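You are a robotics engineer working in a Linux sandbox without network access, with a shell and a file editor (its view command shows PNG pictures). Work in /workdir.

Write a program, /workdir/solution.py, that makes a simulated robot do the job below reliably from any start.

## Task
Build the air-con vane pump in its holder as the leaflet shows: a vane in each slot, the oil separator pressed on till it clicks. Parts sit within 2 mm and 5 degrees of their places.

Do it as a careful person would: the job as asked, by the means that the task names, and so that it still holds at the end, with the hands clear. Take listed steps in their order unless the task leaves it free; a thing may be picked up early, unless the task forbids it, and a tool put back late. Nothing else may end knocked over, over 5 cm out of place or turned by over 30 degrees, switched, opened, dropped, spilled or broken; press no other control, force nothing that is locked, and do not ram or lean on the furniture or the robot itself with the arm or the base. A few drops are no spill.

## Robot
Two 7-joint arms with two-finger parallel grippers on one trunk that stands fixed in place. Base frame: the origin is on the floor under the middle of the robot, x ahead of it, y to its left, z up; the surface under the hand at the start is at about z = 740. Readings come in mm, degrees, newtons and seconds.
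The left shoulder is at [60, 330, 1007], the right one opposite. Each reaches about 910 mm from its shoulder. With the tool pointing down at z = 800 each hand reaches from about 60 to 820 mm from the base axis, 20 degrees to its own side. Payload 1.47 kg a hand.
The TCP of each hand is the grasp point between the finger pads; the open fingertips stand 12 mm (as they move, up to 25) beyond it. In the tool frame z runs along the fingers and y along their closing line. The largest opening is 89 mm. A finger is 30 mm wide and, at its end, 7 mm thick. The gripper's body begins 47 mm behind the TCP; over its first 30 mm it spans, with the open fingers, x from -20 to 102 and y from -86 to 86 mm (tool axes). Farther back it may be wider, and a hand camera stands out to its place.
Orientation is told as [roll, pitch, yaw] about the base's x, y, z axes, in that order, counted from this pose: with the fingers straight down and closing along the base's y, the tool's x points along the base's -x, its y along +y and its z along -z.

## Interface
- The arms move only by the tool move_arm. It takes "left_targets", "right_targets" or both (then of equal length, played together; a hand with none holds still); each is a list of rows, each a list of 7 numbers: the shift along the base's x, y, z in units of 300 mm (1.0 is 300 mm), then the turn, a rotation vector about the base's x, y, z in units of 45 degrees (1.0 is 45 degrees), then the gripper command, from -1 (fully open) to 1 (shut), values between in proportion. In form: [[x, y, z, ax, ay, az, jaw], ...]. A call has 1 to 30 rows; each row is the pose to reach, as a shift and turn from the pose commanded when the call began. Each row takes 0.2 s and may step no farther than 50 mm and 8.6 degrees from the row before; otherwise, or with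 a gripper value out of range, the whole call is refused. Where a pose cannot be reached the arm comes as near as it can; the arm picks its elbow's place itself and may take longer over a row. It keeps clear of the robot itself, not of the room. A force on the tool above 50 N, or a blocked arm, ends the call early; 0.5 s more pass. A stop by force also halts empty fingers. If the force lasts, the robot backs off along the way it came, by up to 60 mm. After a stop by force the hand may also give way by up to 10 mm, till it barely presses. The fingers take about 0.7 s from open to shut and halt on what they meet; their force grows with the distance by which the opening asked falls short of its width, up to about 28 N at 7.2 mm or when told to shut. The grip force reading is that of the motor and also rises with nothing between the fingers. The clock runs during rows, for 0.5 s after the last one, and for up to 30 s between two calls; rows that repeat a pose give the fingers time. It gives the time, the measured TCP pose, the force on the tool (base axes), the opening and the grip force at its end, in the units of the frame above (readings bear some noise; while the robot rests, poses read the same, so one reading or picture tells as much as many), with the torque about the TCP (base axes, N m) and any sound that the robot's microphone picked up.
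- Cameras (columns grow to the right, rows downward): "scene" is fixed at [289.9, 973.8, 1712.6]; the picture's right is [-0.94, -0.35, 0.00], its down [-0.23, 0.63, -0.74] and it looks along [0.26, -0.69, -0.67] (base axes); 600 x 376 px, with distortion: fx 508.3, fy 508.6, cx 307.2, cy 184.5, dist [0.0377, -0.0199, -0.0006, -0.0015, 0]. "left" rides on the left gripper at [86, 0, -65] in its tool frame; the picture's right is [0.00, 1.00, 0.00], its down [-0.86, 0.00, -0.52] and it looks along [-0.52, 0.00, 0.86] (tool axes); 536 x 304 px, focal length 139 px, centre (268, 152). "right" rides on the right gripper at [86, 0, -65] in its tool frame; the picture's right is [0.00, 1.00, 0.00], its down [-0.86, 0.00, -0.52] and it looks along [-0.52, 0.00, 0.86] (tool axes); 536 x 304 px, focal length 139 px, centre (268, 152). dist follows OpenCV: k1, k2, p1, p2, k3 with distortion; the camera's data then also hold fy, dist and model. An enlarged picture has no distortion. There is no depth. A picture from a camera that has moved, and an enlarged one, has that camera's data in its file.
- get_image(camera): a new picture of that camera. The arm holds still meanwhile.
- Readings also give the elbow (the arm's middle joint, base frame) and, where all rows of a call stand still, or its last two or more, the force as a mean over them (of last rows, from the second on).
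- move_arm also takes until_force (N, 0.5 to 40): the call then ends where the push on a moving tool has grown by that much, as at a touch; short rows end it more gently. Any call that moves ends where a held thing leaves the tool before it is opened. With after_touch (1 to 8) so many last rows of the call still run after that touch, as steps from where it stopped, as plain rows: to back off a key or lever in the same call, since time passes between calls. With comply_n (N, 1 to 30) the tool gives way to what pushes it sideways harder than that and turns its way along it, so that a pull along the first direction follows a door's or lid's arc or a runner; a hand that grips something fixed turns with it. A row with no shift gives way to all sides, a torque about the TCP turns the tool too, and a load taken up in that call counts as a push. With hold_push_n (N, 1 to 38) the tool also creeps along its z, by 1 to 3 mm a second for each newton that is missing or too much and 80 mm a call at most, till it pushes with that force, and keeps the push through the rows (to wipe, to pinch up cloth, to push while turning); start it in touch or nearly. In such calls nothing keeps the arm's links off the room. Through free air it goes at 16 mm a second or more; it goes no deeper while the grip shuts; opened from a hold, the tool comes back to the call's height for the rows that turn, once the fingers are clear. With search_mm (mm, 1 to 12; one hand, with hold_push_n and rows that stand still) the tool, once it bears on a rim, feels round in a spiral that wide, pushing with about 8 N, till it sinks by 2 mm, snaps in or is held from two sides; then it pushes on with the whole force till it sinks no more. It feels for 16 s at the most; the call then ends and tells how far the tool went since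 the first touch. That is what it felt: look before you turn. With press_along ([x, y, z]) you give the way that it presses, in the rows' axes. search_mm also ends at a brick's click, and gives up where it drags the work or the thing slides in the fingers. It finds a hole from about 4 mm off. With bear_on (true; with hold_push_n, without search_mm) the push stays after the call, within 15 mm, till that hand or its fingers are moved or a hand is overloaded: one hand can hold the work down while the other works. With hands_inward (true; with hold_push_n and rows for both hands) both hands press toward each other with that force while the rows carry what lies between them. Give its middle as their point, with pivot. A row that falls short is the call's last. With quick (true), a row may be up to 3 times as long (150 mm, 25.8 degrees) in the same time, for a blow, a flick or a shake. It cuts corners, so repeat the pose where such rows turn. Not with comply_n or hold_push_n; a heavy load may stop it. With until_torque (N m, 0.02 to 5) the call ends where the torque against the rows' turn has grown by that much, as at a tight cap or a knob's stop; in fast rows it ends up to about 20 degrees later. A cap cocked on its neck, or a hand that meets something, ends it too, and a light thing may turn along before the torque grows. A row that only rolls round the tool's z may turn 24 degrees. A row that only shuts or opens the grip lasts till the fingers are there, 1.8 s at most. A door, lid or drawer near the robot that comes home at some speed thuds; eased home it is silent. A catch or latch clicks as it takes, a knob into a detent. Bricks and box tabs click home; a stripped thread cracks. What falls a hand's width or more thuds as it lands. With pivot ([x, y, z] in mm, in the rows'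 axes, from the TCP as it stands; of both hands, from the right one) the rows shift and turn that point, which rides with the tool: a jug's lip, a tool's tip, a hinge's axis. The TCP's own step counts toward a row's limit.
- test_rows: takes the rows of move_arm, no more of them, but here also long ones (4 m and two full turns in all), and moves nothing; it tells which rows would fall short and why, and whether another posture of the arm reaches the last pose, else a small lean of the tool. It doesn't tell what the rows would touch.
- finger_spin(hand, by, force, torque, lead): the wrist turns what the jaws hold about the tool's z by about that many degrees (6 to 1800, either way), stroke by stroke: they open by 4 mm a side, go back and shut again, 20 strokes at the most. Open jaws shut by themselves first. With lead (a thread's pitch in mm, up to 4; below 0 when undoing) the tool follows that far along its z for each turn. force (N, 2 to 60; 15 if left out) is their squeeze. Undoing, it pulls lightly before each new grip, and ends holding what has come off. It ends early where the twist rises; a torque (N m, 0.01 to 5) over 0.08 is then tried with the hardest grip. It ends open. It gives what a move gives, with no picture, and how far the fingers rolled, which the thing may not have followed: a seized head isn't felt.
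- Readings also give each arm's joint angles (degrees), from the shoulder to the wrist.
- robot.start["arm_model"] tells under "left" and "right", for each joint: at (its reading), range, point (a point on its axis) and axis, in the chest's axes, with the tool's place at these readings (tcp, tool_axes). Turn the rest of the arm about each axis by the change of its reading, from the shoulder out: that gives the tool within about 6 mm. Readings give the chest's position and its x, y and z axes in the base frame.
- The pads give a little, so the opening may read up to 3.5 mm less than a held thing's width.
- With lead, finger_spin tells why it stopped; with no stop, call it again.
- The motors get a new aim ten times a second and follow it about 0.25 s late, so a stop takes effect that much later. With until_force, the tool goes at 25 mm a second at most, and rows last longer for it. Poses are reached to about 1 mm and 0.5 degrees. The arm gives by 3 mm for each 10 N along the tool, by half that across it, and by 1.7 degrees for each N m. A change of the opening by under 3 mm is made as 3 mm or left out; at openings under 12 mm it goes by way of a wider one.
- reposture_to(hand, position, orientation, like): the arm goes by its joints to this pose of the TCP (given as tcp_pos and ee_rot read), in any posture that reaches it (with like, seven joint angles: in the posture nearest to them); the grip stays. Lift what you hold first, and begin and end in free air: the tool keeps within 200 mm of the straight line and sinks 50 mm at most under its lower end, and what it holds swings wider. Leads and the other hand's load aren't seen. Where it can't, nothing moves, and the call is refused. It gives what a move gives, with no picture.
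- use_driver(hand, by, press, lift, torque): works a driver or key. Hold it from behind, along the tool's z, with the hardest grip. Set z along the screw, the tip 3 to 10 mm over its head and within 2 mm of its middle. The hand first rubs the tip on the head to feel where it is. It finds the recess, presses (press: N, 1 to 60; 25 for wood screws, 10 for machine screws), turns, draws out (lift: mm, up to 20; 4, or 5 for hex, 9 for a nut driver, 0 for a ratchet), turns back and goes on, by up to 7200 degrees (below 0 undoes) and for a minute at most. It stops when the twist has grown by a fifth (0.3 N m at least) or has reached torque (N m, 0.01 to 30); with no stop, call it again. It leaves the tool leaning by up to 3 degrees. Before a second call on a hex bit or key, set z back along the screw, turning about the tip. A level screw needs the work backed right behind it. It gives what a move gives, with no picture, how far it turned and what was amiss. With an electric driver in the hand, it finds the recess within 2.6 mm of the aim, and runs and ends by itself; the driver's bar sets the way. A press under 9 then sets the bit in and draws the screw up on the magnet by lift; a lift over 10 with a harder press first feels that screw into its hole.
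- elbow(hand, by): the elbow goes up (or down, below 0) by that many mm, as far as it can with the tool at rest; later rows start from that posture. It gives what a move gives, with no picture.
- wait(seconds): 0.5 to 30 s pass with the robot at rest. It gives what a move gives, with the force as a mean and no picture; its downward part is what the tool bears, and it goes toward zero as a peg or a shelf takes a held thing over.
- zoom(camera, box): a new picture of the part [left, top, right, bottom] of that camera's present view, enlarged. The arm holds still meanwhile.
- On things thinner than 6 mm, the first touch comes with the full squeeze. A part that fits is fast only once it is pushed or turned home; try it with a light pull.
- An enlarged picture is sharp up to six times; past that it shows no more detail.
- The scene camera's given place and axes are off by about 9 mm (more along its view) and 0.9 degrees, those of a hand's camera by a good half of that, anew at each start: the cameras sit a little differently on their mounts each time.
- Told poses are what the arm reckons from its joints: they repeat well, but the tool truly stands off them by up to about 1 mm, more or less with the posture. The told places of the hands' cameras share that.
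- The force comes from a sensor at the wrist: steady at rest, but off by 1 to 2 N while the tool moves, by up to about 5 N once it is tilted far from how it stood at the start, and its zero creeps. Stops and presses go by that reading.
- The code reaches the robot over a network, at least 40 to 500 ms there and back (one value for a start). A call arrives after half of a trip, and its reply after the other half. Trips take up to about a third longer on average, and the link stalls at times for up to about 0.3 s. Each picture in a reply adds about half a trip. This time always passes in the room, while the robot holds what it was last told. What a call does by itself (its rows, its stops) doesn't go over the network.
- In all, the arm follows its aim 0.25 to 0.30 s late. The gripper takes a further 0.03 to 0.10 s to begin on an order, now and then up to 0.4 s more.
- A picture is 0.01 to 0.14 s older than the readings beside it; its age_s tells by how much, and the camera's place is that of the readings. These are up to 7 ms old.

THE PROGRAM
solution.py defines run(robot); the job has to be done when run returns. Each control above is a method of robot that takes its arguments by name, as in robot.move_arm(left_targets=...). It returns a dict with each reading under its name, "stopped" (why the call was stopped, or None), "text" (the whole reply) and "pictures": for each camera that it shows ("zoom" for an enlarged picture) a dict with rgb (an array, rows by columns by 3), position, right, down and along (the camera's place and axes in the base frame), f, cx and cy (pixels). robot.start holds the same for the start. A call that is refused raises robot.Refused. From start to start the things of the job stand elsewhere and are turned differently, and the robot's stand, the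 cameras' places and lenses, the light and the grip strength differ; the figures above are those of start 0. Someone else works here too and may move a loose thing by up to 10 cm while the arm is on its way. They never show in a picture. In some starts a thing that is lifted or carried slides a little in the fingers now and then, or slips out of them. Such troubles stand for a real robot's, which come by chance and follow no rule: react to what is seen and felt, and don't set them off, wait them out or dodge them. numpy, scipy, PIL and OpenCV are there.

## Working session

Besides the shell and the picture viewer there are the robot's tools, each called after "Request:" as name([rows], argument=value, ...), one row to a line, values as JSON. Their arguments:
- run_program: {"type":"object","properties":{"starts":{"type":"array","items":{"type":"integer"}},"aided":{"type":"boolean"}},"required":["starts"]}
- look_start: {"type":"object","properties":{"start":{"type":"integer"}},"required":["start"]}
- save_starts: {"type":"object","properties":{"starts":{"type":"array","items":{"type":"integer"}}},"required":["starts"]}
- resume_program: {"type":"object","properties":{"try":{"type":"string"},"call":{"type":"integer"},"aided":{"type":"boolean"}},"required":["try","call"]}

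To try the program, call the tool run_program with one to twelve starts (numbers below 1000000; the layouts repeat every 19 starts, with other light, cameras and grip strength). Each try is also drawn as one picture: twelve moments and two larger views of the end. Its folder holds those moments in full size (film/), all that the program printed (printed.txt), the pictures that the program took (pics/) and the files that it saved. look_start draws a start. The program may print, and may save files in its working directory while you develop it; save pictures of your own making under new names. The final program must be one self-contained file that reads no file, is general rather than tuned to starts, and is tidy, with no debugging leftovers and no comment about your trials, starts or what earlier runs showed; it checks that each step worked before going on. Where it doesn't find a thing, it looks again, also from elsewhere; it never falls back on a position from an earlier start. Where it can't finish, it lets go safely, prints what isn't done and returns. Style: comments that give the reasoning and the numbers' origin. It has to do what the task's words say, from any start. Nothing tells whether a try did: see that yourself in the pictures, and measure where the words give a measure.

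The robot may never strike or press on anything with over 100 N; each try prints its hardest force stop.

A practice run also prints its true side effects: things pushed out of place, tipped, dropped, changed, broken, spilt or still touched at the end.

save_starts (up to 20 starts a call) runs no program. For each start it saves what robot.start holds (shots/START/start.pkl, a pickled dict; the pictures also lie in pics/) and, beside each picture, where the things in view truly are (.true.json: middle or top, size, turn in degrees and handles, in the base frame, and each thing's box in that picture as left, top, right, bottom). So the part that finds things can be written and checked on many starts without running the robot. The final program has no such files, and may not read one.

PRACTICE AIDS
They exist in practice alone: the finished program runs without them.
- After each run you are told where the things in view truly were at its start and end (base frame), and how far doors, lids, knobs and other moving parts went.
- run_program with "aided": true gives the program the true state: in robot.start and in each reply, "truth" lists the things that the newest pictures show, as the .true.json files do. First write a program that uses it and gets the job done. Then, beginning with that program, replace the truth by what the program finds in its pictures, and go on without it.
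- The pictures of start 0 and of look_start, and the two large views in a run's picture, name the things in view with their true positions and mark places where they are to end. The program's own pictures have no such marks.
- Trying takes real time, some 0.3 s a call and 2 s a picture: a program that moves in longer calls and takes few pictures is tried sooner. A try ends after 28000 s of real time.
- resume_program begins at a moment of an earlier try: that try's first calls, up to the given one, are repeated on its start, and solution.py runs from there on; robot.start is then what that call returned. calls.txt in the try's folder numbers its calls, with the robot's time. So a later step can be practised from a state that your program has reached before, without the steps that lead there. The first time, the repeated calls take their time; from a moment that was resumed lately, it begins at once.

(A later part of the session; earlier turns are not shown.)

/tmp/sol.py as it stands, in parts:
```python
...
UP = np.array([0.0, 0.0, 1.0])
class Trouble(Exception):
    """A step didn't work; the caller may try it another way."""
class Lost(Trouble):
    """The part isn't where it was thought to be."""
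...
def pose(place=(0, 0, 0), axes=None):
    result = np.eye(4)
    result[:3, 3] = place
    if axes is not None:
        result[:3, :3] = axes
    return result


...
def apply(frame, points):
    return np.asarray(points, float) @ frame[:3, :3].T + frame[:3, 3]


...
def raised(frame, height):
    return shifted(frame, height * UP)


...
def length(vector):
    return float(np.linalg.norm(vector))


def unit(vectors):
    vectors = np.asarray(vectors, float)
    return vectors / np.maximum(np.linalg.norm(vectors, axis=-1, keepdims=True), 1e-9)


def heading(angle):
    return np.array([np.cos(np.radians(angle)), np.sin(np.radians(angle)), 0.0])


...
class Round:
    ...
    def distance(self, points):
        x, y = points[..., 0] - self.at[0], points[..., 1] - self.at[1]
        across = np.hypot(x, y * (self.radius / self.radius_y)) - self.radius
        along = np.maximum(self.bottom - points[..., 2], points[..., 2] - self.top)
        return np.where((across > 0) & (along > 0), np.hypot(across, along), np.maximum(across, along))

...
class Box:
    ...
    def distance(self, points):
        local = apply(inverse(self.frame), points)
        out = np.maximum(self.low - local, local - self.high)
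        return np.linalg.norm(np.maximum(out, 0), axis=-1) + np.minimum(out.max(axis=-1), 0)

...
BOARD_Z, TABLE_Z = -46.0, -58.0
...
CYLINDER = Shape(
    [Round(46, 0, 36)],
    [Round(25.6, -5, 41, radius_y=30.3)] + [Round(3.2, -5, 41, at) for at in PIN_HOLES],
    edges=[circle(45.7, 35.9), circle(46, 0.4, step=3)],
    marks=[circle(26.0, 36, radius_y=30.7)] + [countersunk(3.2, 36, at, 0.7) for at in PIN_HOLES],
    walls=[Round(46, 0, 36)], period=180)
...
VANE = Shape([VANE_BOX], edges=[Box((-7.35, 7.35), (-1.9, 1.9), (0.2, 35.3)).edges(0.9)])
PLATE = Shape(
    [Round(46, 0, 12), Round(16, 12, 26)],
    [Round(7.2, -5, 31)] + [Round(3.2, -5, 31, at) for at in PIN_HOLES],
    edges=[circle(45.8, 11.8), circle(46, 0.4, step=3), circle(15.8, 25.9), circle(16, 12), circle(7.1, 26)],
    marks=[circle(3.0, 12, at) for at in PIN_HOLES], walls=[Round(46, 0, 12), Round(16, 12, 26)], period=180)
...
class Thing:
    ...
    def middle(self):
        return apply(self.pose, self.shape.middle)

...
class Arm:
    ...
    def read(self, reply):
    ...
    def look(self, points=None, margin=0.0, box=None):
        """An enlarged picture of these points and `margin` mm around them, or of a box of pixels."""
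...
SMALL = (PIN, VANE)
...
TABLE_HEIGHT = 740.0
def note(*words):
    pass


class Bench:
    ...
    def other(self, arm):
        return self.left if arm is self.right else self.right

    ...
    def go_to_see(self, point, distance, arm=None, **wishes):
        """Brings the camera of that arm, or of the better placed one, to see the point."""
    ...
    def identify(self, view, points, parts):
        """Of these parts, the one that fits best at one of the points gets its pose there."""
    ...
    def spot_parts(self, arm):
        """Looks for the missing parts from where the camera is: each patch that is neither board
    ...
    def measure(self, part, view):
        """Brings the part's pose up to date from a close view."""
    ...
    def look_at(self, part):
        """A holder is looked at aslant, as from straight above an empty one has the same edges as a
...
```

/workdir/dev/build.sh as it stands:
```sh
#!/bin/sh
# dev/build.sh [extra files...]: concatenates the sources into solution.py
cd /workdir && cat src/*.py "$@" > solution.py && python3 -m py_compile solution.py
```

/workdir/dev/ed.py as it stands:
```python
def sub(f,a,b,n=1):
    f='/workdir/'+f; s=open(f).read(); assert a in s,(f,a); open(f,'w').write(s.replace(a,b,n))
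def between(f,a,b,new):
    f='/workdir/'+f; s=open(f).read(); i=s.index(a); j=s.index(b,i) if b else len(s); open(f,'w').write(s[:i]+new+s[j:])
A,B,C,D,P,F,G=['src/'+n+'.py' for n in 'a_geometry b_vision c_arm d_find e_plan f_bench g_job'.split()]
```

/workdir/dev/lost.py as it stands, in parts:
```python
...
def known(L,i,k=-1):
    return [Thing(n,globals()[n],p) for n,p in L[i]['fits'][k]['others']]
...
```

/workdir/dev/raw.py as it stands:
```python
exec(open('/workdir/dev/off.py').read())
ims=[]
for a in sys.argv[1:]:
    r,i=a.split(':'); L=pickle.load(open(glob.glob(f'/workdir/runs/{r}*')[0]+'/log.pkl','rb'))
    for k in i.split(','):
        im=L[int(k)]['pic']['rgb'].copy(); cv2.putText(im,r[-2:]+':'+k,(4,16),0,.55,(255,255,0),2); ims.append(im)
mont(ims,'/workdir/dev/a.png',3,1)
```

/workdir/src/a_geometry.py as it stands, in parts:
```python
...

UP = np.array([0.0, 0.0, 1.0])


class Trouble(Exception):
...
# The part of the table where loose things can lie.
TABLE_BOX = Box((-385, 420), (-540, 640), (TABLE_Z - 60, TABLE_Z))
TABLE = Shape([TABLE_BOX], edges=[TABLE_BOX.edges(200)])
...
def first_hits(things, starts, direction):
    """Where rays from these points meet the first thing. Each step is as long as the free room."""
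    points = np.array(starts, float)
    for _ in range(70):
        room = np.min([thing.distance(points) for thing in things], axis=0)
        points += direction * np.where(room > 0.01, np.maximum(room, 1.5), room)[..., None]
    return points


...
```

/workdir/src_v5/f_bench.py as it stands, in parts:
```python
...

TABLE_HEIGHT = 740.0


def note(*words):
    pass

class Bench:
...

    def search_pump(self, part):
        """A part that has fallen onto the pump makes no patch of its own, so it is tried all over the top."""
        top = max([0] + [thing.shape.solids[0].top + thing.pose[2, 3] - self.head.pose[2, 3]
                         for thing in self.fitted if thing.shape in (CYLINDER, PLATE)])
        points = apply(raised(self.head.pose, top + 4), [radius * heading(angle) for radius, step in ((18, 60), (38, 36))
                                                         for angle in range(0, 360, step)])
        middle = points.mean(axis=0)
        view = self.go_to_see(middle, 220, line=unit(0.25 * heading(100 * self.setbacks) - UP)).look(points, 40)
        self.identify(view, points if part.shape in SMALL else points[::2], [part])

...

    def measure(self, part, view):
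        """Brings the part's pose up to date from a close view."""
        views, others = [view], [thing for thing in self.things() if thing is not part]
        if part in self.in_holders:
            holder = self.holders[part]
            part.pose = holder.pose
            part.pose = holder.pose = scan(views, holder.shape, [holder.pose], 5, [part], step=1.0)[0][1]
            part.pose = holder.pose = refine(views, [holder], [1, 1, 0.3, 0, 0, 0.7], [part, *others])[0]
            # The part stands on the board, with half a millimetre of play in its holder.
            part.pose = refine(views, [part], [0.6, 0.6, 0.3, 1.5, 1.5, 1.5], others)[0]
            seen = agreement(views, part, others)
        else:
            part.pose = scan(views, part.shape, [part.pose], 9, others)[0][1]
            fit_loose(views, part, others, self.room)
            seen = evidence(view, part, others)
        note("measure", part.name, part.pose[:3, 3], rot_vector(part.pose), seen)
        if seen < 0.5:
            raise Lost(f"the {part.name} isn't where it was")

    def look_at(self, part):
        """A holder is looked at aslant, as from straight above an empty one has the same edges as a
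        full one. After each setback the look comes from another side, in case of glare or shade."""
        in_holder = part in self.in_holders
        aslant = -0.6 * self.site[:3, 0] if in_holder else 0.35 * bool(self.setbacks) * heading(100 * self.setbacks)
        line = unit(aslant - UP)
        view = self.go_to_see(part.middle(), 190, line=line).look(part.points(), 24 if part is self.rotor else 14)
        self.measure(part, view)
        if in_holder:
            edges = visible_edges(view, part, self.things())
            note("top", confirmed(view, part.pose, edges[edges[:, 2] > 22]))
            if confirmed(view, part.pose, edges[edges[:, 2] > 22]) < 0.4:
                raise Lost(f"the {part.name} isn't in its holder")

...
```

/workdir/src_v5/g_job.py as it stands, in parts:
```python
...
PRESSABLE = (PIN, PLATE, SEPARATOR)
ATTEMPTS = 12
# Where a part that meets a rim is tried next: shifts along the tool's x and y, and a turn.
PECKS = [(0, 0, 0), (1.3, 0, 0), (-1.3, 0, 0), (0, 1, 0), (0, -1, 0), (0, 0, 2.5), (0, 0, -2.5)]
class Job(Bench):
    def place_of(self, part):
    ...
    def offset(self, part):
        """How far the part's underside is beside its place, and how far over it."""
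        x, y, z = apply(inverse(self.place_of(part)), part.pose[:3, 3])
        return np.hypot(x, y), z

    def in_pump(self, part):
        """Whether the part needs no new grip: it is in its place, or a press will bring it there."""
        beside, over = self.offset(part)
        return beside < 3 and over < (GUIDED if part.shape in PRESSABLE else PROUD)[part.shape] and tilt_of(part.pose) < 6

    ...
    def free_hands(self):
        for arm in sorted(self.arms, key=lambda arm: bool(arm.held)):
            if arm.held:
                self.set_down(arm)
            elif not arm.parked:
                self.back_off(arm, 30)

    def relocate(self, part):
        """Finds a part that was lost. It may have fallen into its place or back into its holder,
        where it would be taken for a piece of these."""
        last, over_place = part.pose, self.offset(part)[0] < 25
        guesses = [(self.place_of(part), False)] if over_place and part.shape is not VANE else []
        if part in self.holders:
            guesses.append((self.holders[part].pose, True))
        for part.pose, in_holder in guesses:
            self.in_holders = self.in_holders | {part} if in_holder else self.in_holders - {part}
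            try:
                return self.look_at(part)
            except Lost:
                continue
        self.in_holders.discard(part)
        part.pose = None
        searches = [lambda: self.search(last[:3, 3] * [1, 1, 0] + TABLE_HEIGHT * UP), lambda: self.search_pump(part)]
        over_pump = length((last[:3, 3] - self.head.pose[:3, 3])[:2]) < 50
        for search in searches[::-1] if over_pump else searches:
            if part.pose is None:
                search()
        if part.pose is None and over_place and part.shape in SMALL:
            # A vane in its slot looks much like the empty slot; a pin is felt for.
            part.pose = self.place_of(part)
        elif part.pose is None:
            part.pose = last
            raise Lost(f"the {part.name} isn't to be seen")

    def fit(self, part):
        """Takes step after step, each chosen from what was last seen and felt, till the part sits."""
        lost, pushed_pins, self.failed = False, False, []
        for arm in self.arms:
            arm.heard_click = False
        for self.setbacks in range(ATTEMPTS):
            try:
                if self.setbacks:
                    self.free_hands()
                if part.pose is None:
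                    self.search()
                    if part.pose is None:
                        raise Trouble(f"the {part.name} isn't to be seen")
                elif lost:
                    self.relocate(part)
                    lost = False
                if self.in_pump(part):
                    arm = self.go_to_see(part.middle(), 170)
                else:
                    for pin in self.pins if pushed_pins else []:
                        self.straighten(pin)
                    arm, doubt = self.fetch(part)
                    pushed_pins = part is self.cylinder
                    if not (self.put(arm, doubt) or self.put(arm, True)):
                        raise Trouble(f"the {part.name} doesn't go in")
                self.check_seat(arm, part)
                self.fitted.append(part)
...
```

```bash
cd /workdir && cat > /tmp/e5.py <<'E'
exec(open('/workdir/dev/ed.py').read())
between(F,'    def search_pump(self, part):','    def measure(self','''    def slant(self, amount):
        """A line of sight that comes from another side after each setback, in case of glare or shade."""
        return unit(amount * bool(self.setbacks) * heading(100 * self.setbacks) - UP)

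    def search_pump(self, part):
        """A part that has fallen onto the pump makes no patch of its own, so it is tried all over the
        top. Slots and rims can feign a part from one side, so it also has to show from the other."""
        top = max([0] + [thing.shape.solids[0].top + thing.pose[2, 3] - self.head.pose[2, 3]
                         for thing in self.fitted if thing.shape in (CYLINDER, PLATE)])
        points = apply(raised(self.head.pose, top + 4), [radius * heading(angle) for radius, step in ((18, 60), (38, 36))
                                                         for angle in range(0, 360, step)])
        view = self.go_to_see(points.mean(axis=0), 220, line=self.slant(-0.25)).look(points, 40)
        self.identify(view, points if part.shape in SMALL else points[::2], [part])
        try:
            if part.pose is not None:
                self.look_at(part)
        except Lost:
            part.pose = None

    def search(self, spots=None):
        """Looks at one spot after another till every part is known. A spot that no camera gets over
        is left out, as the views overlap."""
        if spots is None:
            spots = apply(self.site, [(*spot, BOARD_Z) for spot in SEARCH_SPOTS]) + self.slant(0.15) * [300, 300, 0]
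        for spot in spots:
            if all(part.pose is not None for part in self.parts):
                return
            try:
                self.spot_parts(self.go_to_see(spot, 300, turn=190, lean=18))
            except Trouble as trouble:
                note("search", trouble)
                continue

''')
sub(F,'''TABLE_HEIGHT = 740.0
''','''TABLE_HEIGHT = 740.0
# Where loose parts are looked for, in the pump's frame: on the board first, then round it.
SEARCH_SPOTS = [(70, -150), (70, 150), (-120, 170), (-120, -170), (140, 0), (120, 300), (100, -330), (-250, 0),
                (-120, 380), (-120, -380), (0, 0)]
''')
between(F,'''        """A holder is looked at aslant''','''        view = self.go_to_see(part.middle(), 190''','''        """A holder is looked at aslant, as from straight above an empty one has the same edges as a full one."""
        in_holder = part in self.in_holders
        line = unit(-0.6 * self.site[:3, 0] - UP) if in_holder else self.slant(0.35)
''')
between(G,'    def relocate(self, part):','    def fit(self, part):','''    def relocate(self, part):
        """Looks for a part that was lost, and tells whether it is found. It may have fallen into its
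        place or back into its holder, where it would be taken for a piece of these."""
        last, over_place = part.pose, self.offset(part)[0] < 25
        guesses = [(self.place_of(part), False)] if over_place and part.shape is not VANE else []
        if part in self.holders:
            guesses.append((self.holders[part].pose, True))
        for part.pose, in_holder in guesses:
            self.in_holders = self.in_holders | {part} if in_holder else self.in_holders - {part}
            try:
                self.look_at(part)
                return True
            except Lost:
                continue
        self.in_holders.discard(part)
        part.pose = None
        searches = [lambda: self.search([last[:3, 3] * [1, 1, 0] + TABLE_HEIGHT * UP]), self.search]
        over_pump = length((last[:3, 3] - self.head.pose[:3, 3])[:2]) < 50
        searches.insert(1 if over_pump else 2, lambda: self.search_pump(part))
        for search in searches:
            search()
            if part.pose is not None:
                return True
        # A vane in its slot looks much like the empty slot; a pin is felt for.
        fallen_in = over_place and part.shape in SMALL
        part.pose = self.place_of(part) if fallen_in else last
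        return fallen_in

''')
between(G,'    def fit(self, part):','                if self.in_pump(part):','''    def fit(self, part):
        """Takes step after step, each chosen from what was last seen and felt, till the part sits."""
        lost, pushed_pins, self.failed, searches = False, False, [], SEARCHES
        for arm in self.arms:
            arm.heard_click = False
        for self.setbacks in range(ATTEMPTS):
            try:
                if self.setbacks:
                    self.free_hands()
                if part.pose is None:
                    self.search()
                elif lost:
                    lost = not self.relocate(part)
                if lost or part.pose is None:
                    searches -= 1
                    if not searches:
                        break
                    raise Trouble(f"the {part.name} isn't to be seen")
''')
sub(G,'ATTEMPTS = 12\n','''# How often a part is tried, and how often it is looked for in vain, before it is given up.
ATTEMPTS, SEARCHES = 12, 3
''')
E
python3 /tmp/e5.py && sed -n '/def relocate/,/def build/p' src/g_job.py
```

```text
    def relocate(self, part):
        """Looks for a part that was lost, and tells whether it is found. It may have fallen into its
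        place or back into its holder, where it would be taken for a piece of these."""
        last, over_place = part.pose, self.offset(part)[0] < 25
        guesses = [(self.place_of(part), False)] if over_place and part.shape is not VANE else []
        if part in self.holders:
            guesses.append((self.holders[part].pose, True))
        for part.pose, in_holder in guesses:
            self.in_holders = self.in_holders | {part} if in_holder else self.in_holders - {part}
            try:
                self.look_at(part)
                return True
            except Lost:
                continue
        self.in_holders.discard(part)
        part.pose = None
        searches = [lambda: self.search([last[:3, 3] * [1, 1, 0] + TABLE_HEIGHT * UP]), self.search]
        over_pump = length((last[:3, 3] - self.head.pose[:3, 3])[:2]) < 50
        searches.insert(1 if over_pump else 2, lambda: self.search_pump(part))
        for search in searches:
            search()
            if part.pose is not None:
                return True
        # A vane in its slot looks much like the empty slot; a pin is felt for.
        fallen_in = over_place and part.shape in SMALL
        part.pose = self.place_of(part) if fallen_in else last
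        return fallen_in

    def fit(self, part):
        """Takes step after step, each chosen from what was last seen and felt, till the part sits."""
        lost, pushed_pins, self.failed, searches = False, False, [], SEARCHES
        for arm in self.arms:
            arm.heard_click = False
        for self.setbacks in range(ATTEMPTS):
            try:
                if self.setbacks:
                    self.free_hands()
                if part.pose is None:
                    self.search()
                elif lost:
                    lost = not self.relocate(part)
                if lost or part.pose is None:
                    searches -= 1
                    if not searches:
                        break
                    raise Trouble(f"the {part.name} isn't to be seen")
                if self.in_pump(part):
                    arm = self.go_to_see(part.middle(), 170)
                else:
                    for pin in self.pins if pushed_pins else []:
                        self.straighten(pin)
                    arm, doubt = self.fetch(part)
                    pushed_pins = part is self.cylinder
                    if not (self.put(arm, doubt) or self.put(arm, True)):
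                        raise Trouble(f"the {part.name} doesn't go in")
                self.check_seat(arm, part)
                self.fitted.append(part)
                return
            except Trouble as trouble:
                note("TROUBLE", trouble)
                lost |= isinstance(trouble, Lost)
        raise Trouble(f"the {part.name} couldn't be fitted")

    def build(self):
```

```bash
cd /workdir && cat > /tmp/e6.py <<'E'
exec(open('/workdir/dev/ed.py').read())
between(G,'''                if part.pose is None:
                    self.search()
                elif lost:''','                if self.in_pump(part):','''                if (lost or part.pose is None) and not self.relocate(part):
                    searches -= 1
                    if not searches:
                        break
                    raise Lost(f"the {part.name} isn't to be seen")
                lost = False
''')
sub(G,'''        last, over_place = part.pose, self.offset(part)[0] < 25
''','''        if part.pose is None:
            self.search()
            return part.pose is not None
        last, over_place = part.pose, self.offset(part)[0] < 25
''')
E
python3 /tmp/e6.py && dev/build.sh dev/dbg.py dev/stress.py && echo built
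```

```text
built
```

Request:
run_program(starts=[97,123,122,125,126,127,128,142])

```text
start 97: the program ran to its end; ended at 720 s after 420 calls; force stops 0; side effects: none; picture: runs/029_start97/film.png
truly, at the start (base frame, mm): dowel pin middle [527.0, 205.0, 779.0], turned -90.0 degrees; dowel pin middle [582.0, 205.0, 779.0], turned -90.0 degrees; oval-bore cylinder middle [469.0, 128.0, 768.0], turned 27.0 degrees; slotted rotor middle [747.0, 177.0, 799.0], turned -129.0 degrees; sliding vane middle [547.0, -10.0, 770.0], turned -90.0 degrees; sliding vane middle [547.0, -48.0, 770.0], turned -90.0 degrees; sliding vane middle [547.0, -86.0, 770.0], turned -90.0 degrees; sliding vane middle [547.0, -124.0, 770.0], turned -90.0 degrees; sliding vane middle [547.0, -162.0, 770.0], turned -90.0 degrees; compressor rear plate middle [474.0, -192.0, 763.0], turned 173.0 degrees; oil separator middle [666.0, -200.0, 765.0], turned 28.0 degrees; compressor front head middle [597.0, 90.0, 776.0], turned -90.0 degrees; red work board middle [627.0, 90.0, 766.0], turned -90.0 degrees
truly, at the end (base frame, mm): oval-bore cylinder middle [597.0, 90.0, 816.0], turned 91.0 degrees; slotted rotor middle [782.0, 139.0, 778.0], turned -138.0 degrees; sliding vane middle [547.0, -10.0, 770.0], turned -90.0 degrees; sliding vane middle [547.0, -48.0, 770.0], turned -90.0 degrees; sliding vane middle [547.0, -86.0, 770.0], turned -90.0 degrees; sliding vane middle [547.0, -124.0, 770.0], turned -90.0 degrees; sliding vane middle [547.0, -162.0, 770.0], turned -90.0 degrees; compressor rear plate middle [474.0, -192.0, 763.0], turned 173.0 degrees; oil separator middle [666.0, -200.0, 765.0], turned 28.0 degrees
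2)]
                                                                  ~~~~~~~~~^^^^^^^^^^^^^^^^^^^^^^^^^^^^^^^^^^^^^^
ValueError: Maximum allowed size exceeded

start 123: the program ran to its end; ended at 868 s after 532 calls; force stops 0; side effects: none; picture: runs/029_start123/film.png
truly, at the start (base frame, mm): dowel pin middle [627.0, 255.0, 779.0], turned -90.0 degrees; dowel pin middle [682.0, 255.0, 779.0], turned -90.0 degrees; oval-bore cylinder middle [690.0, 362.0, 770.0], turned 137.0 degrees; slotted rotor middle [825.0, 347.0, 799.0], turned 126.0 degrees; sliding vane middle [647.0, 40.0, 770.0], turned -90.0 degrees; sliding vane middle [647.0, 2.0, 770.0], turned -90.0 degrees; sliding vane middle [647.0, -36.0, 770.0], turned -90.0 degrees; sliding vane middle [647.0, -74.0, 770.0], turned -90.0 degrees; sliding vane middle [647.0, -112.0, 770.0], turned -90.0 degrees; compressor rear plate middle [727.0, -200.0, 753.0], turned -120.0 degrees; oil separator middle [538.0, 21.0, 758.0], turned -48.0 degrees
truly, at the end (base frame, mm): oval-bore cylinder middle [697.0, 140.0, 816.0], turned 89.0 degrees; slotted rotor middle [697.0, 140.0, 805.0], turned 123.0 degrees; sliding vane middle [707.0, 154.0, 816.0], turned -129.0 degrees; sliding vane middle [667.0, 122.0, 836.0], turned -40.0 degrees; sliding vane middle [647.0, -36.0, 770.0], turned -90.0 degrees; sliding vane middle [647.0, -74.0, 770.0], turned -90.0 degrees; sliding vane middle [647.0, -112.0, 770.0], turned -90.0 degrees; compressor rear plate middle [727.0, -200.0, 753.0], turned -120.0 degrees; oil separator middle [538.0, 21.0, 758.0], turned -48.0 degrees; compressor front head middle [697.0, 140.0, 776.0], turned -91.0 degrees
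2)]
                                                                  ~~~~~~~~~^^^^^^^^^^^^^^^^^^^^^^^^^^^^^^^^^^^^^^
ValueError: Maximum allowed size exceeded

start 122: the program ran to its end; ended at 1102 s after 644 calls; force stops 0; side effects: none; picture: runs/029_start122/film.png
truly, at the start (base frame, mm): dowel pin middle [577.0, 55.0, 779.0], turned -90.0 degrees; dowel pin middle [632.0, 55.0, 779.0], turned -90.0 degrees; oval-bore cylinder middle [636.0, 175.0, 770.0], turned 45.0 degrees; slotted rotor middle [538.0, -10.0, 799.0], turned -175.0 degrees; sliding vane middle [597.0, -160.0, 770.0], turned -90.0 degrees; sliding vane middle [597.0, -198.0, 770.0], turned -90.0 degrees; sliding vane middle [597.0, -236.0, 770.0], turned -90.0 degrees; sliding vane middle [597.0, -274.0, 770.0], turned -90.0 degrees; sliding vane middle [597.0, -312.0, 770.0], turned -90.0 degrees; compressor rear plate middle [722.0, -185.0, 765.0], turned -90.0 degrees; oil separator middle [699.0, -311.0, 770.0], turned -61.0 degrees; compressor front head middle [647.0, -60.0, 776.0], turned -90.0 degrees; red work board middle [677.0, -60.0, 766.0], turned -90.0 degrees
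truly, at the end (base frame, mm): oval-bore cylinder middle [648.0, -60.0, 816.0], turned 93.0 degrees; slotted rotor middle [648.0, -60.0, 805.0], turned 127.0 degrees; sliding vane middle [648.0, -120.0, 770.0], turned -33.0 degrees; compressor rear plate middle [722.0, -185.0, 765.0], turned -90.0 degrees; oil separator middle [699.0, -311.0, 770.0], turned -61.0 degrees; yellow patch lead middle [605.0, 690.0, 742.0]; yellow banana plug middle [738.0, 664.0, 746.0], turned 90.0 degrees; yellow banana plug middle [738.0, 716.0, 746.0], turned 90.0 degrees
Stopped: the vane 5 couldn't be fitted.
Not fitted: vane 5, rear plate, oil separator.

start 125: the program ran to its end; ended at 721 s after 360 calls; force stops 0; side effects: none; picture: runs/029_start125/film.png
truly, at the start (base frame, mm): dowel pin middle [577.0, 155.0, 779.0], turned -90.0 degrees; dowel pin middle [632.0, 155.0, 779.0], turned -90.0 degrees; oval-bore cylinder middle [536.0, 260.0, 770.0], turned 117.0 degrees; slotted rotor middle [790.0, 264.0, 799.0], turned 145.0 degrees; sliding vane middle [597.0, -60.0, 770.0], turned -90.0 degrees; sliding vane middle [597.0, -98.0, 770.0], turned -90.0 degrees; sliding vane middle [597.0, -136.0, 770.0], turned -90.0 degrees; sliding vane middle [597.0, -174.0, 770.0], turned -90.0 degrees; sliding vane middle [597.0, -212.0, 770.0], turned -90.0 degrees; compressor rear plate middle [678.0, -246.0, 763.0], turned -123.0 degrees; oil separator middle [541.0, 44.0, 770.0], turned 111.0 degrees; compressor front head middle [647.0, 40.0, 776.0], turned -90.0 degrees; red work board middle [677.0, 40.0, 766.0], turned -90.0 degrees
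truly, at the end (base frame, mm): oval-bore cylinder middle [648.0, 41.0, 816.0], turned 91.0 degrees; slotted rotor middle [654.0, 52.0, 845.0], turned 126.0 degrees; sliding vane middle [597.0, -60.0, 770.0], turned -90.0 degrees; sliding vane middle [597.0, -98.0, 770.0], turned -90.0 degrees; sliding vane middle [597.0, -136.0, 770.0], turned -90.0 degrees; sliding vane middle [597.0, -174.0, 770.0], turned -90.0 degrees; sliding vane middle [597.0, -212.0, 770.0], turned -90.0 degrees; compressor rear plate middle [678.0, -246.0, 763.0], turned -123.0 degrees; oil separator middle [541.0, 44.0, 770.0], turned 111.0 degrees; yellow patch lead middle [605.0, 790.0, 742.0]
2)]
                                                                  ~~~~~~~~~^^^^^^^^^^^^^^^^^^^^^^^^^^^^^^^^^^^^^^
ValueError: Maximum allowed size exceeded

start 126: the program ran to its end; ended at 1429 s after 841 calls; force stops 0; side effects: none; picture: runs/029_start126/film.png
truly, at the start (base frame, mm): dowel pin middle [527.0, 155.0, 779.0], turned -90.0 degrees; dowel pin middle [582.0, 155.0, 779.0], turned -90.0 degrees; oval-bore cylinder middle [461.0, 64.0, 767.0], turned -60.0 degrees; slotted rotor middle [733.0, 204.0, 799.0], turned -131.0 degrees; sliding vane middle [547.0, -60.0, 770.0], turned -90.0 degrees; sliding vane middle [547.0, -98.0, 770.0], turned -90.0 degrees; sliding vane middle [547.0, -136.0, 770.0], turned -90.0 degrees; sliding vane middle [547.0, -174.0, 770.0], turned -90.0 degrees; sliding vane middle [547.0, -212.0, 770.0], turned -90.0 degrees; compressor rear plate middle [472.0, -130.0, 764.0], turned 17.0 degrees; oil separator middle [647.0, 138.0, 770.0], turned 167.0 degrees; compressor front head middle [597.0, 40.0, 776.0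], turned -90.0 degrees; red work board middle [627.0, 40.0, 766.0], turned -90.0 degrees
truly, at the end (base frame, mm): dowel pin middle [636.0, 39.0, 816.0], turned -47.0 degrees; oval-bore cylinder middle [598.0, 40.0, 816.0], turned -92.0 degrees; slotted rotor middle [598.0, 40.0, 805.0], turned -165.0 degrees; sliding vane middle [615.0, 33.0, 816.0], turned -21.0 degrees; sliding vane middle [610.0, 55.0, 816.0], turned -129.0 degrees; sliding vane middle [588.0, 55.0, 816.0], turned -57.0 degrees; sliding vane middle [581.0, 35.0, 816.0], turned 15.0 degrees; sliding vane middle [597.0, 23.0, 816.0], turned 87.0 degrees; compressor rear plate middle [598.0, 40.0, 847.0], turned 88.0 degrees; oil separator middle [598.0, 40.0, 864.0], turned 164.0 degrees; yellow patch lead middle [556.0, 790.0, 742.0]; yellow banana plug middle [688.0, 764.0, 746.0], turned 90.0 degrees
The pump is built.

start 127: the program ran to its end; ended at 1322 s after 796 calls; force stops 0; side effects: none; picture: runs/029_start127/film.png
truly, at the start (base frame, mm): dowel pin middle [527.0, 205.0, 779.0], turned -90.0 degrees; dowel pin middle [582.0, 205.0, 779.0], turned -90.0 degrees; oval-bore cylinder middle [459.0, 308.0, 767.0], turned 160.0 degrees; slotted rotor middle [687.0, 137.0, 799.0], turned 75.0 degrees; sliding vane middle [547.0, -10.0, 770.0], turned -90.0 degrees; sliding vane middle [547.0, -48.0, 770.0], turned -90.0 degrees; sliding vane middle [547.0, -86.0, 770.0], turned -90.0 degrees; sliding vane middle [547.0, -124.0, 770.0], turned -90.0 degrees; sliding vane middle [547.0, -162.0, 770.0], turned -90.0 degrees; compressor rear plate middle [633.0, -141.0, 765.0], turned -97.0 degrees; oil separator middle [400.0, -103.0, 758.0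], turned -58.0 degrees; compressor front head middle [597.0, 90.0, 776.0], turned -90.0 degrees; red work board middle [627.0, 90.0, 766.0], turned -90.0 degrees
truly, at the end (base frame, mm): dowel pin middle [558.0, 90.0, 816.0], turned 165.0 degrees; dowel pin middle [634.0, 90.0, 816.0], turned -105.0 degrees; oval-bore cylinder middle [596.0, 90.0, 816.0], turned 90.0 degrees; slotted rotor middle [596.0, 90.0, 805.0], turned 52.0 degrees; sliding vane middle [613.0, 85.0, 816.0], turned -19.0 degrees; sliding vane middle [607.0, 104.0, 816.0], turned -127.0 degrees; sliding vane middle [587.0, 105.0, 816.0], turned 125.0 degrees; sliding vane middle [579.0, 85.0, 816.0], turned -163.0 degrees; sliding vane middle [596.0, 73.0, 816.0], turned -91.0 degrees; compressor rear plate middle [596.0, 90.0, 847.0], turned -90.0 degrees; oil separator middle [596.0, 90.0, 864.0], turned -97.0 degrees; yellow patch lead middle [555.0, 840.0, 742.0]
The pump is built.

start 128: the program ran to its end; ended at 1355 s after 742 calls; force stops 0; side effects: none; picture: runs/029_start128/film.png
truly, at the start (base frame, mm): dowel pin middle [527.0, 105.0, 779.0], turned -90.0 degrees; dowel pin middle [582.0, 105.0, 779.0], turned -90.0 degrees; oval-bore cylinder middle [695.0, 228.0, 770.0], turned 104.0 degrees; slotted rotor middle [734.0, 94.0, 799.0], turned 125.0 degrees; sliding vane middle [547.0, -110.0, 770.0], turned -90.0 degrees; sliding vane middle [547.0, -148.0, 770.0], turned -90.0 degrees; sliding vane middle [547.0, -186.0, 770.0], turned -90.0 degrees; sliding vane middle [547.0, -224.0, 770.0], turned -90.0 degrees; sliding vane middle [547.0, -262.0, 770.0], turned -90.0 degrees; compressor rear plate middle [459.0, -247.0, 762.0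], turned 166.0 degrees; oil separator middle [442.0, -107.0, 758.0], turned -175.0 degrees; compressor front head middle [597.0, -10.0, 776.0], turned -90.0 degrees; red work board middle [627.0, -10.0, 766.0], turned -90.0 degrees
truly, at the end (base frame, mm): dowel pin middle [559.0, -10.0, 816.0], turned 165.0 degrees; dowel pin middle [635.0, -9.0, 816.0], turned -105.0 degrees; oval-bore cylinder middle [598.0, -9.0, 816.0], turned 90.0 degrees; slotted rotor middle [598.0, -9.0, 805.0], turned 126.0 degrees; compressor rear plate middle [597.0, -9.0, 847.0], turned 91.0 degrees; oil separator middle [597.0, -9.0, 864.0], turned 134.0 degrees; yellow patch lead middle [555.0, 740.0, 742.0]; yellow banana plug middle [688.0, 714.0, 746.0], turned 90.0 degrees; yellow banana plug middle [688.0, 766.0, 746.0], turned 90.0 degrees
The pump is built.

start 142: the program ran to its end; ended at 638 s after 350 calls; force stops 0; side effects: none; picture: runs/029_start142/film.png
truly, at the start (base frame, mm): dowel pin middle [627.0, 255.0, 779.0], turned -90.0 degrees; dowel pin middle [682.0, 255.0, 779.0], turned -90.0 degrees; oval-bore cylinder middle [690.0, 362.0, 770.0], turned 137.0 degrees; slotted rotor middle [825.0, 347.0, 799.0], turned 126.0 degrees; sliding vane middle [647.0, 40.0, 770.0], turned -90.0 degrees; sliding vane middle [647.0, 2.0, 770.0], turned -90.0 degrees; sliding vane middle [647.0, -36.0, 770.0], turned -90.0 degrees; sliding vane middle [647.0, -74.0, 770.0], turned -90.0 degrees; sliding vane middle [647.0, -112.0, 770.0], turned -90.0 degrees; compressor rear plate middle [727.0, -200.0, 753.0], turned -120.0 degrees; oil separator middle [538.0, 21.0, 758.0], turned -48.0 degrees; compressor front head middle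 [697.0, 140.0, 776.0], turned -90.0 degrees
truly, at the end (base frame, mm): dowel pin middle [735.0, 137.0, 816.0], turned 144.0 degrees; oval-bore cylinder middle [700.0, 211.0, 796.0], turned 117.0 degrees; slotted rotor middle [825.0, 347.0, 799.0], turned 126.0 degrees; compressor rear plate middle [727.0, -200.0, 753.0], turned -120.0 degrees; oil separator middle [538.0, 21.0, 758.0], turned -48.0 degrees; compressor front head middle [697.0, 140.0, 776.0], turned -91.0 degrees; red work board middle [727.0, 140.0, 766.0], turned -90.0 degrees
^^^^^^^^^^^^^^^^^^^^^^^
numpy._core._exceptions._ArrayMemoryError: Unable to allocate 4.26 PiB for an array with shape (598912718503262,) and data type float64
```

```bash
cd /workdir; for s in 97 123 125 142; do echo == $s; grep -B6 Traceback runs/029_start$s/log.txt | cut -c1-1800 | tr '|' '\n' | grep -v "^ *[~^]* *$" | tail -22 | cut -c1-190; done
```

```text
== 97
[720s c420 v88] Traceback (most recent call last): 
   File "solution.py", line 2346, in run 
     _run(_Rob(robot)) 
   File "solution.py", line 2290, in run 
     job.build() 
   File "solution.py", line 2272, in build 
     self.fit(part) 
   File "solution.py", line 2241, in fit 
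     if (lost or part.pose is None) and not self.relocate(part): 
   File "solution.py", line 2224, in relocate 
     search() 
   File "solution.py", line 1680, in search 
     self.spot_parts(self.go_to_see(spot, 300, turn=190, lean=18)) 
   File "solution.py", line 1650, in spot_parts 
     self.identify(arm.look(points, 30), [points.mean(axis=0)], wanted) 
   File "solution.py", line 1622, in identify 
     fits.append((*recognise(view, view.project(point), part.shape, others, self.room), part)) 
   File "solution.py", line 1078, in recognise 
     frames = resting_poses(things + room, shape, view, pixel) 
   File "solution.py", line 980, in resting_poses 
     options += [(rot(lean), level) for lean in leans for level in np.arange(grounds.min(), grounds.max() + 6, 12)] 
 ValueError: Maximum allowed size exceeded 
== 123
[868s c532 v103] Traceback (most recent call last): 
   File "solution.py", line 2346, in run 
     _run(_Rob(robot)) 
   File "solution.py", line 2290, in run 
     job.build() 
   File "solution.py", line 2272, in build 
     self.fit(part) 
   File "solution.py", line 2241, in fit 
     if (lost or part.pose is None) and not self.relocate(part): 
   File "solution.py", line 2224, in relocate 
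     search() 
   File "solution.py", line 1680, in search 
     self.spot_parts(self.go_to_see(spot, 300, turn=190, lean=18)) 
   File "solution.py", line 1650, in spot_parts 
     self.identify(arm.look(points, 30), [points.mean(axis=0)], wanted) 
   File "solution.py", line 1622, in identify 
     fits.append((*recognise(view, view.project(point), part.shape, others, self.room), part)) 
   File "solution.py", line 1078, in recognise 
     frames = resting_poses(things + room, shape, view, pixel) 
   File "solution.py", line 980, in resting_poses 
     options += [(rot(lean), level) for lean in leans for level in np.arange(grounds.min(), grounds.max() + 6, 12)] 
 ValueError: Maximum allowed size exceeded 
== 125
[720s c360 v70] Traceback (most recent call last): 
   File "solution.py", line 2346, in run 
     _run(_Rob(robot)) 
   File "solution.py", line 2290, in run 
     job.build() 
   File "solution.py", line 2272, in build 
     self.fit(part) 
   File "solution.py", line 2241, in fit 
     if (lost or part.pose is None) and not self.relocate(part): 
   File "solution.py", line 2224, in relocate 
     search() 
   File "solution.py", line 1680, in search 
     self.spot_parts(self.go_to_see(spot, 300, turn=190, lean=18)) 
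   File "solution.py", line 1650, in spot_parts 
     self.identify(arm.look(points, 30), [points.mean(axis=0)], wanted) 
   File "solution.py", line 1622, in identify 
     fits.append((*recognise(view, view.project(point), part.shape, others, self.room), part)) 
   File "solution.py", line 1078, in recognise 
     frames = resting_poses(things + room, shape, view, pixel) 
   File "solution.py", line 980, in resting_poses 
     options += [(rot(lean), level) for lean in leans for level in np.arange(grounds.min(), grounds.max() + 6, 12)] 
 ValueError: Maximum allowed size exceeded 
== 142
[638s c350 v61] Traceback (most recent call last): 
   File "solution.py", line 2346, in run 
     _run(_Rob(robot)) 
   File "solution.py", line 2290, in run 
     job.build() 
   File "solution.py", line 2272, in build 
     self.fit(part) 
   File "solution.py", line 2241, in fit 
     if (lost or part.pose is None) and not self.relocate(part): 
   File "solution.py", line 2224, in relocate 
     search() 
   File "solution.py", line 1680, in search 
     self.spot_parts(self.go_to_see(spot, 300, turn=190, lean=18)) 
   File "solution.py", line 1650, in spot_parts 
     self.identify(arm.look(points, 30), [points.mean(axis=0)], wanted) 
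   File "solution.py", line 1622, in identify 
     fits.append((*recognise(view, view.project(point), part.shape, others, self.room), part)) 
   File "solution.py", line 1078, in recognise 
     frames = resting_poses(things + room, shape, view, pixel) 
   File "solution.py", line 980, in resting_poses 
     options += [(rot(lean), level) for lean in leans for level in np.arange(grounds.min(), grounds.max() + 6, 12)] 
 numpy._core._exceptions._ArrayMemoryError: Unable to allocate 4.26 PiB for an array with shape (598912718503262,) and data type float64 
```

```bash
cd /workdir && grep -E "DROP|TROUBLE|patch|measure vane|plan vane|   #|drag" runs/029_start122/log.txt | sed -n '/DROP vane/,$p' | cut -c1-170 | head -70
```

```text
[881s c522 v86] DROP vane 4 0.39 [ -25.51 -116.84   67.79]
[882s c523 v86]    # move_arm heard: thud
[885s c525 v86] TROUBLE the vane 4 has slipped out of the fingers
[893s c530 v87] measure vane 4 [ 597.19 -274.4   752.1 ] [-0.36  0.45 90.31] 0.23
[899s c535 v89] patch [ 620.88 -176.62  780.  ] 1 (0.76 [ 621.47 -175.86  769.58] 0.00 ['vane 4'])
[907s c538 v90] measure vane 4 [ 620.99 -175.51  751.85] [-0.    0.   91.32] 0.89
[907s c538 v90] plan vane 4 right [-7.5   0.   48.75] 0.00 16 4
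[915s c541 v91] measure vane 4 [ 621.01 -175.32  751.81] [-0.    0.   90.82] 0.97
[964s c573 v94] plan vane 5 right [-6.    0.   48.75] 0.00 24 4
[974s c576 v95] measure vane 5 [ 597.56 -311.96  752.01] [-0.37 -0.57 90.84] 0.85
[990s c587 v95] DROP vane 5 0.69 [  2.   -60.83  68.  ]
[991s c588 v95]    # move_arm heard: thud
[994s c590 v95] TROUBLE the vane 5 has slipped out of the fingers
[1000s c595 v96] measure vane 5 [ 597.22 -312.23  752.07] [-0.14  0.2  90.2 ] 0.20
[1006s c600 v98] patch [ 648.11 -120.82  780.  ] 1 (0.84 [ 648.56 -120.5   769.57] 0.00 ['vane 5'])
[1014s c603 v99] measure vane 5 [ 648.02 -120.26  751.84] [  0.    -0.   147.39] 0.78
[1014s c603 v99] TROUBLE no hand can take the vane 5 as it lies
[1023s c607 v100] measure vane 5 [ 648.43 -120.32  751.84] [ -0.     0.   147.37] 0.87
[1023s c607 v100] TROUBLE no hand can take the vane 5 as it lies
[1031s c611 v101] measure vane 5 [ 647.99 -120.14  751.83] [ -0.     0.   147.09] 0.87
[1031s c611 v101] TROUBLE no hand can take the vane 5 as it lies
[1038s c615 v102] measure vane 5 [ 648.23 -120.09  751.83] [  0.     0.   146.56] 0.87
[1038s c615 v102] TROUBLE no hand can take the vane 5 as it lies
[1045s c619 v103] measure vane 5 [ 648.01 -120.48  751.84] [ -0.     0.   149.25] 0.86
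[1045s c619 v103] TROUBLE no hand can take the vane 5 as it lies
[1054s c623 v104] measure vane 5 [ 648.01 -119.91  751.8 ] [  0.     0.   146.18] 0.88
[1054s c623 v104] TROUBLE no hand can take the vane 5 as it lies
[1064s c627 v105] measure vane 5 [ 648.09 -119.96  751.84] [ -0.    -0.   147.21] 0.91
[1064s c627 v105] TROUBLE no hand can take the vane 5 as it lies
[1071s c631 v106] measure vane 5 [ 648.13 -120.48  751.83] [  0.    -0.   146.65] 0.82
[1071s c631 v106] TROUBLE no hand can take the vane 5 as it lies
[1078s c635 v107] measure vane 5 [ 647.92 -120.36  751.83] [  0.     0.   146.99] 0.89
[1078s c635 v107] TROUBLE no hand can take the vane 5 as it lies
[1086s c639 v108] measure vane 5 [ 648.24 -120.32  751.83] [  0.    -0.   147.61] 0.76
[1086s c639 v108] TROUBLE no hand can take the vane 5 as it lies
[1094s c643 v109] measure vane 5 [ 647.59 -120.11  751.85] [ -0.    -0.   147.15] 0.89
[1094s c643 v109] TROUBLE no hand can take the vane 5 as it lies
```

```bash
cd /workdir && python3 dev/raw.py 029_start97:86,87,88 029_start123:101,102,103 029_start125:68,69,70 029_start142:59,60,61; for s in 97 123 125 142; do echo == $s; grep -E "DROP|TROUBLE|patch|measure|plan |   #|drag" runs/029_start$s/log.txt | tail -9 | cut -c1-170; done
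```

```text
== 97
[600s c365 v71] DROP rotor 0.10 [140.43  81.47  62.09]
[601s c366 v71]    # move_arm heard: thud
[602s c367 v71] TROUBLE the rotor has slipped out of the fingers
[610s c374 v73] patch [764.03 158.49 780.  ] 1 (0.23 [780.5  180.13 765.07] 90.00 ['rotor'])
[634s c384 v76] patch [760.41 151.68 780.  ] 1 (0.24 [756.19 156.65 776.98] 90.00 ['rotor'])
[661s c397 v80] patch [763.88 159.23 780.  ] 1 (0.19 [764.19 152.56 787.25] 0.00 ['rotor'])
[673s c402 v82] patch [762.46 142.57 780.  ] 1 (0.28 [775.16 161.56 776.88] 90.00 ['rotor'])
[681s c404 v83] patch [433.92 683.17 780.  ] 1 (0.12 [421.56 698.33 764.95] 90.00 ['rotor'])
[703s c414 v86] patch [459.53 177.68 780.  ] 1 (0.06 [452.17 184.84 757.68] 145.91 ['oil separator'])
== 123
[771s c473 v90] patch [815.76 277.   780.  ] 1 False
[775s c475 v91] patch [ 861.69 -105.69  780.  ] 1 False
[778s c477 v92] patch [865.01 387.9  780.  ] 1 False
[786s c482 v94] patch [532.54 726.62 780.  ] 1 (0.19 [497.91 772.48 741.98] 90.00 ['vane 2'])
[789s c484 v95] patch [713.04 720.8  780.  ] 1 False
[792s c486 v96] patch [812.34 309.73 780.  ] 1 False
[795s c488 v97] patch [778.86 720.7  780.  ] 1 False
[822s c506 v99] patch [ 737.61 -145.53  780.  ] 1 (0.18 [ 737.49 -168.46  764.88] 0.00 ['rear plate'])
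[855s c527 v101] patch [555.54 221.05 780.  ] 1 (0.06 [550.48 238.98 757.69] 146.91 ['oil separator'])
== 125
[531s c288 v53] measure rotor [790.09 263.9  752.13] [0.   0.   1.09] 0.81
[552s c299 v53] DROP rotor 0.78 [ 5.22 11.98 61.64]
[556s c301 v53] TROUBLE the rotor has slipped out of the fingers
[564s c306 v54] measure rotor [647.65  34.71 759.63] [ 0.   0.  -0.2] 0.36
[576s c312 v56] patch [664.98  39.82 838.  ] 8 (0.45 [640.75  63.73 878.23] 28.16 ['rotor'])
[622s c321 v58] patch [618.12 144.97 780.  ] 1 (0.24 [627.07 117.22 793.04] 90.00 ['rotor'])
[634s c323 v59] patch [661.47 135.29 780.  ] 1 False
[650s c329 v61] patch [637.6  -82.11 780.  ] 1 False
[686s c345 v66] patch [492.16 634.   780.  ] 1 (0.09 [482.33 649.41 764.95] 90.00 ['rotor'])
== 142
[478s c308 v51] measure cylinder [691.21 361.37 751.63] [-0.   0.  47.2] 0.93
[478s c308 v51] plan cylinder left [-14.74  31.96  38.17] 0.00 0 21.90
[484s c311 v52] measure cylinder [691.5  360.61 751.33] [-0.    0.   47.46] 0.75
[501s c322 v52] DROP cylinder 0.81 [ 0.7  10.75 68.59]
[504s c325 v52] TROUBLE the cylinder has slipped out of the fingers
[512s c332 v54] patch [704.19 216.79 780.  ] 1 (0.33 [695.96 208.11 830.34] 29.56 ['rear plate'])
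[545s c335 v55] patch [715.59 138.47 802.11] 8 (0.28 [683.31 153.91 831.9 ] 22.02 ['cylinder'])
[580s c340 v57] patch [699.4  218.64 780.  ] 1 (0.33 [706.56 199.07 812.39] 16.89 ['rear plate'])
[610s c345 v59] patch [697.58 214.58 780.  ] 1 (0.67 [702.85 218.26 813.02] 15.11 ['rear plate'])
```

View /workdir/dev/a.png

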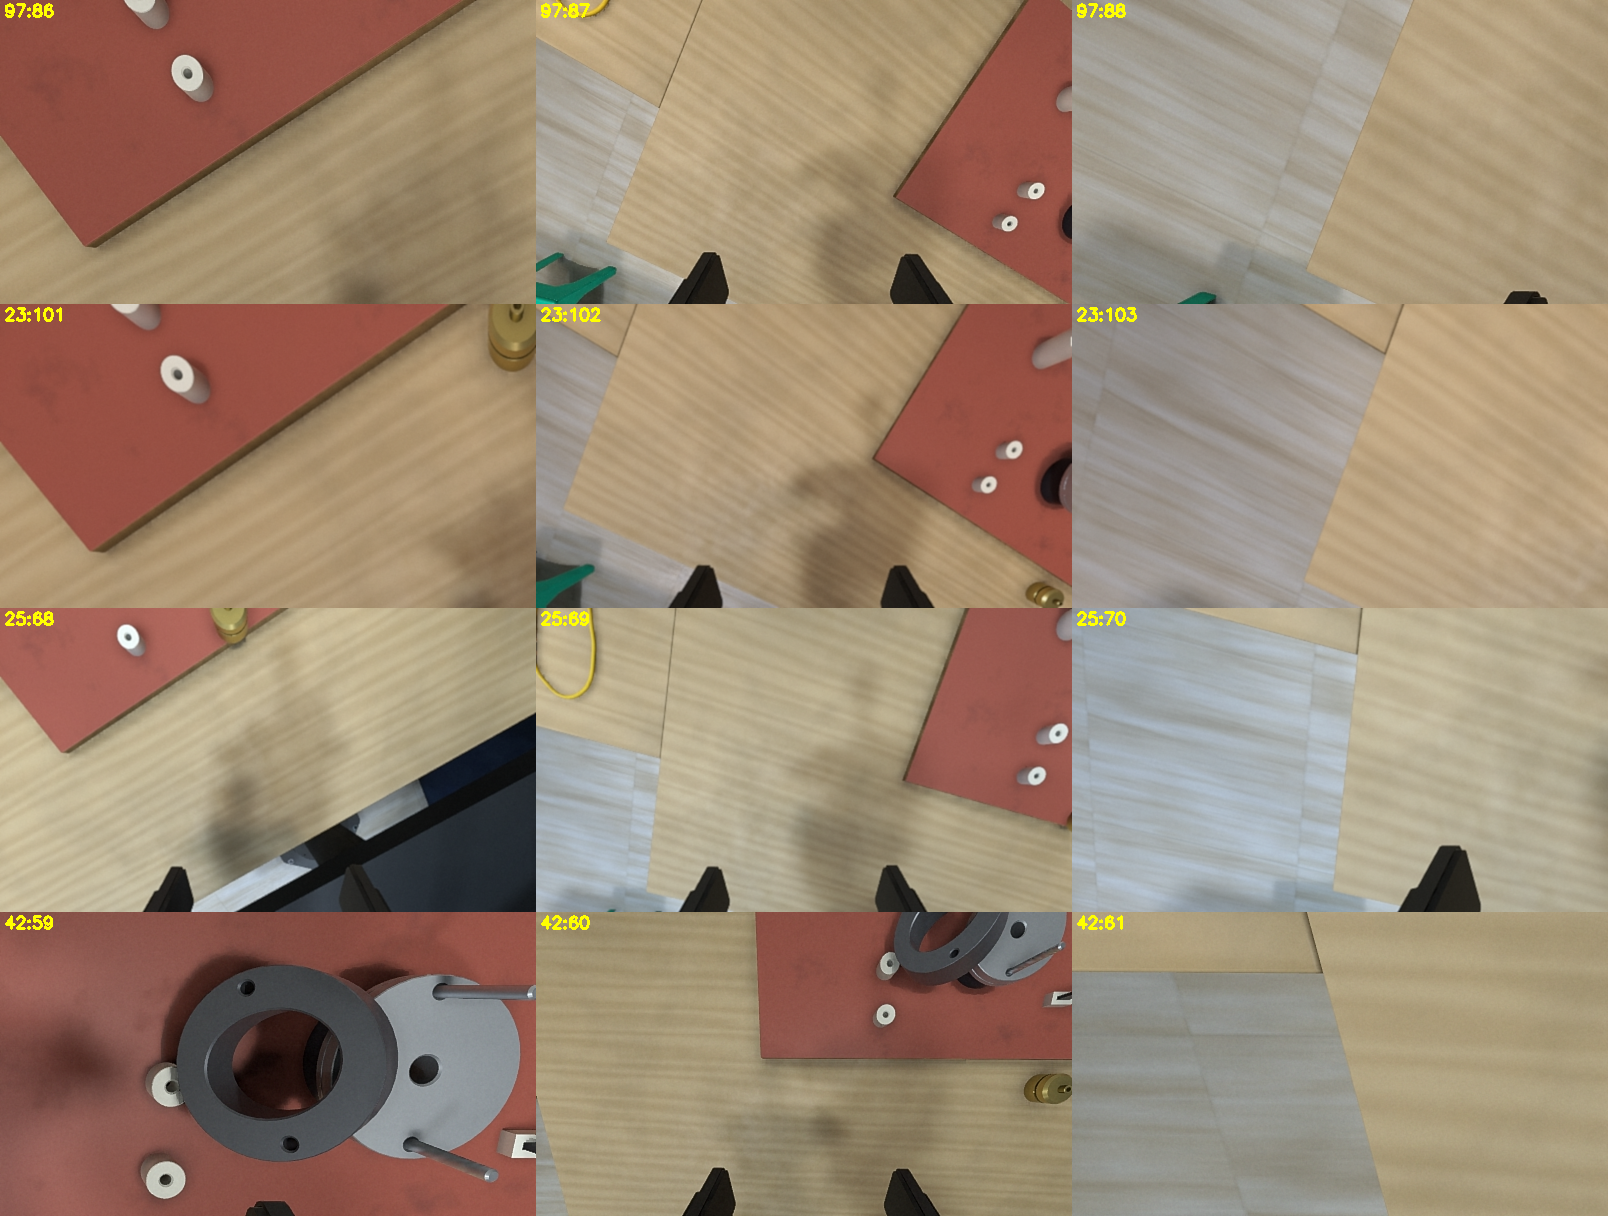

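```bash
cd /workdir && cat > /tmp/e7.py <<'E'
exec(open('/workdir/dev/ed.py').read())
sub(A,'(-540, 640)','(-520, 610)')
sub(A,'''    """Where rays from these points meet the first thing. Each step is as long as the free room."""
    points = np.array(starts, float)
    for _ in range(70):
        room = np.min([thing.distance(points) for thing in things], axis=0)
''','''    """Where rays from these points meet the first thing. Each step is as long as the free room.
    Rays that miss the table end just under its height."""
    points = np.array(starts, float)
    for _ in range(70):
        room = np.min([points[..., 2] - TABLE_HEIGHT + 3] + [thing.distance(points) for thing in things], axis=0)
''')
sub(F,'TABLE_HEIGHT = 740.0\n','')
sub(A,'UP = np.array([0.0, 0.0, 1.0])\n','UP = np.array([0.0, 0.0, 1.0])\nTABLE_HEIGHT = 740.0\n')
E
python3 /tmp/e7.py; python3 dev/show.py 029_start97 73 76 80 82 c4; cp dev/a.png dev/b.png;  python3 dev/show.py 029_start125 54 56 58 c4; cp dev/a.png dev/c.png; python3 dev/show.py 029_start142 54 55 57 59 c4; python3 - <<'E'
import cv2,numpy as np
ims=[cv2.imread(f'/workdir/dev/{n}.png') for n in 'bca'];w=max(i.shape[1] for i in ims)
cv2.imwrite('/workdir/dev/a.png',np.vstack([np.pad(i,((0,0),(0,w-i.shape[1]),(0,0))) for i in ims]))
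E
```

```text
(no output)
```

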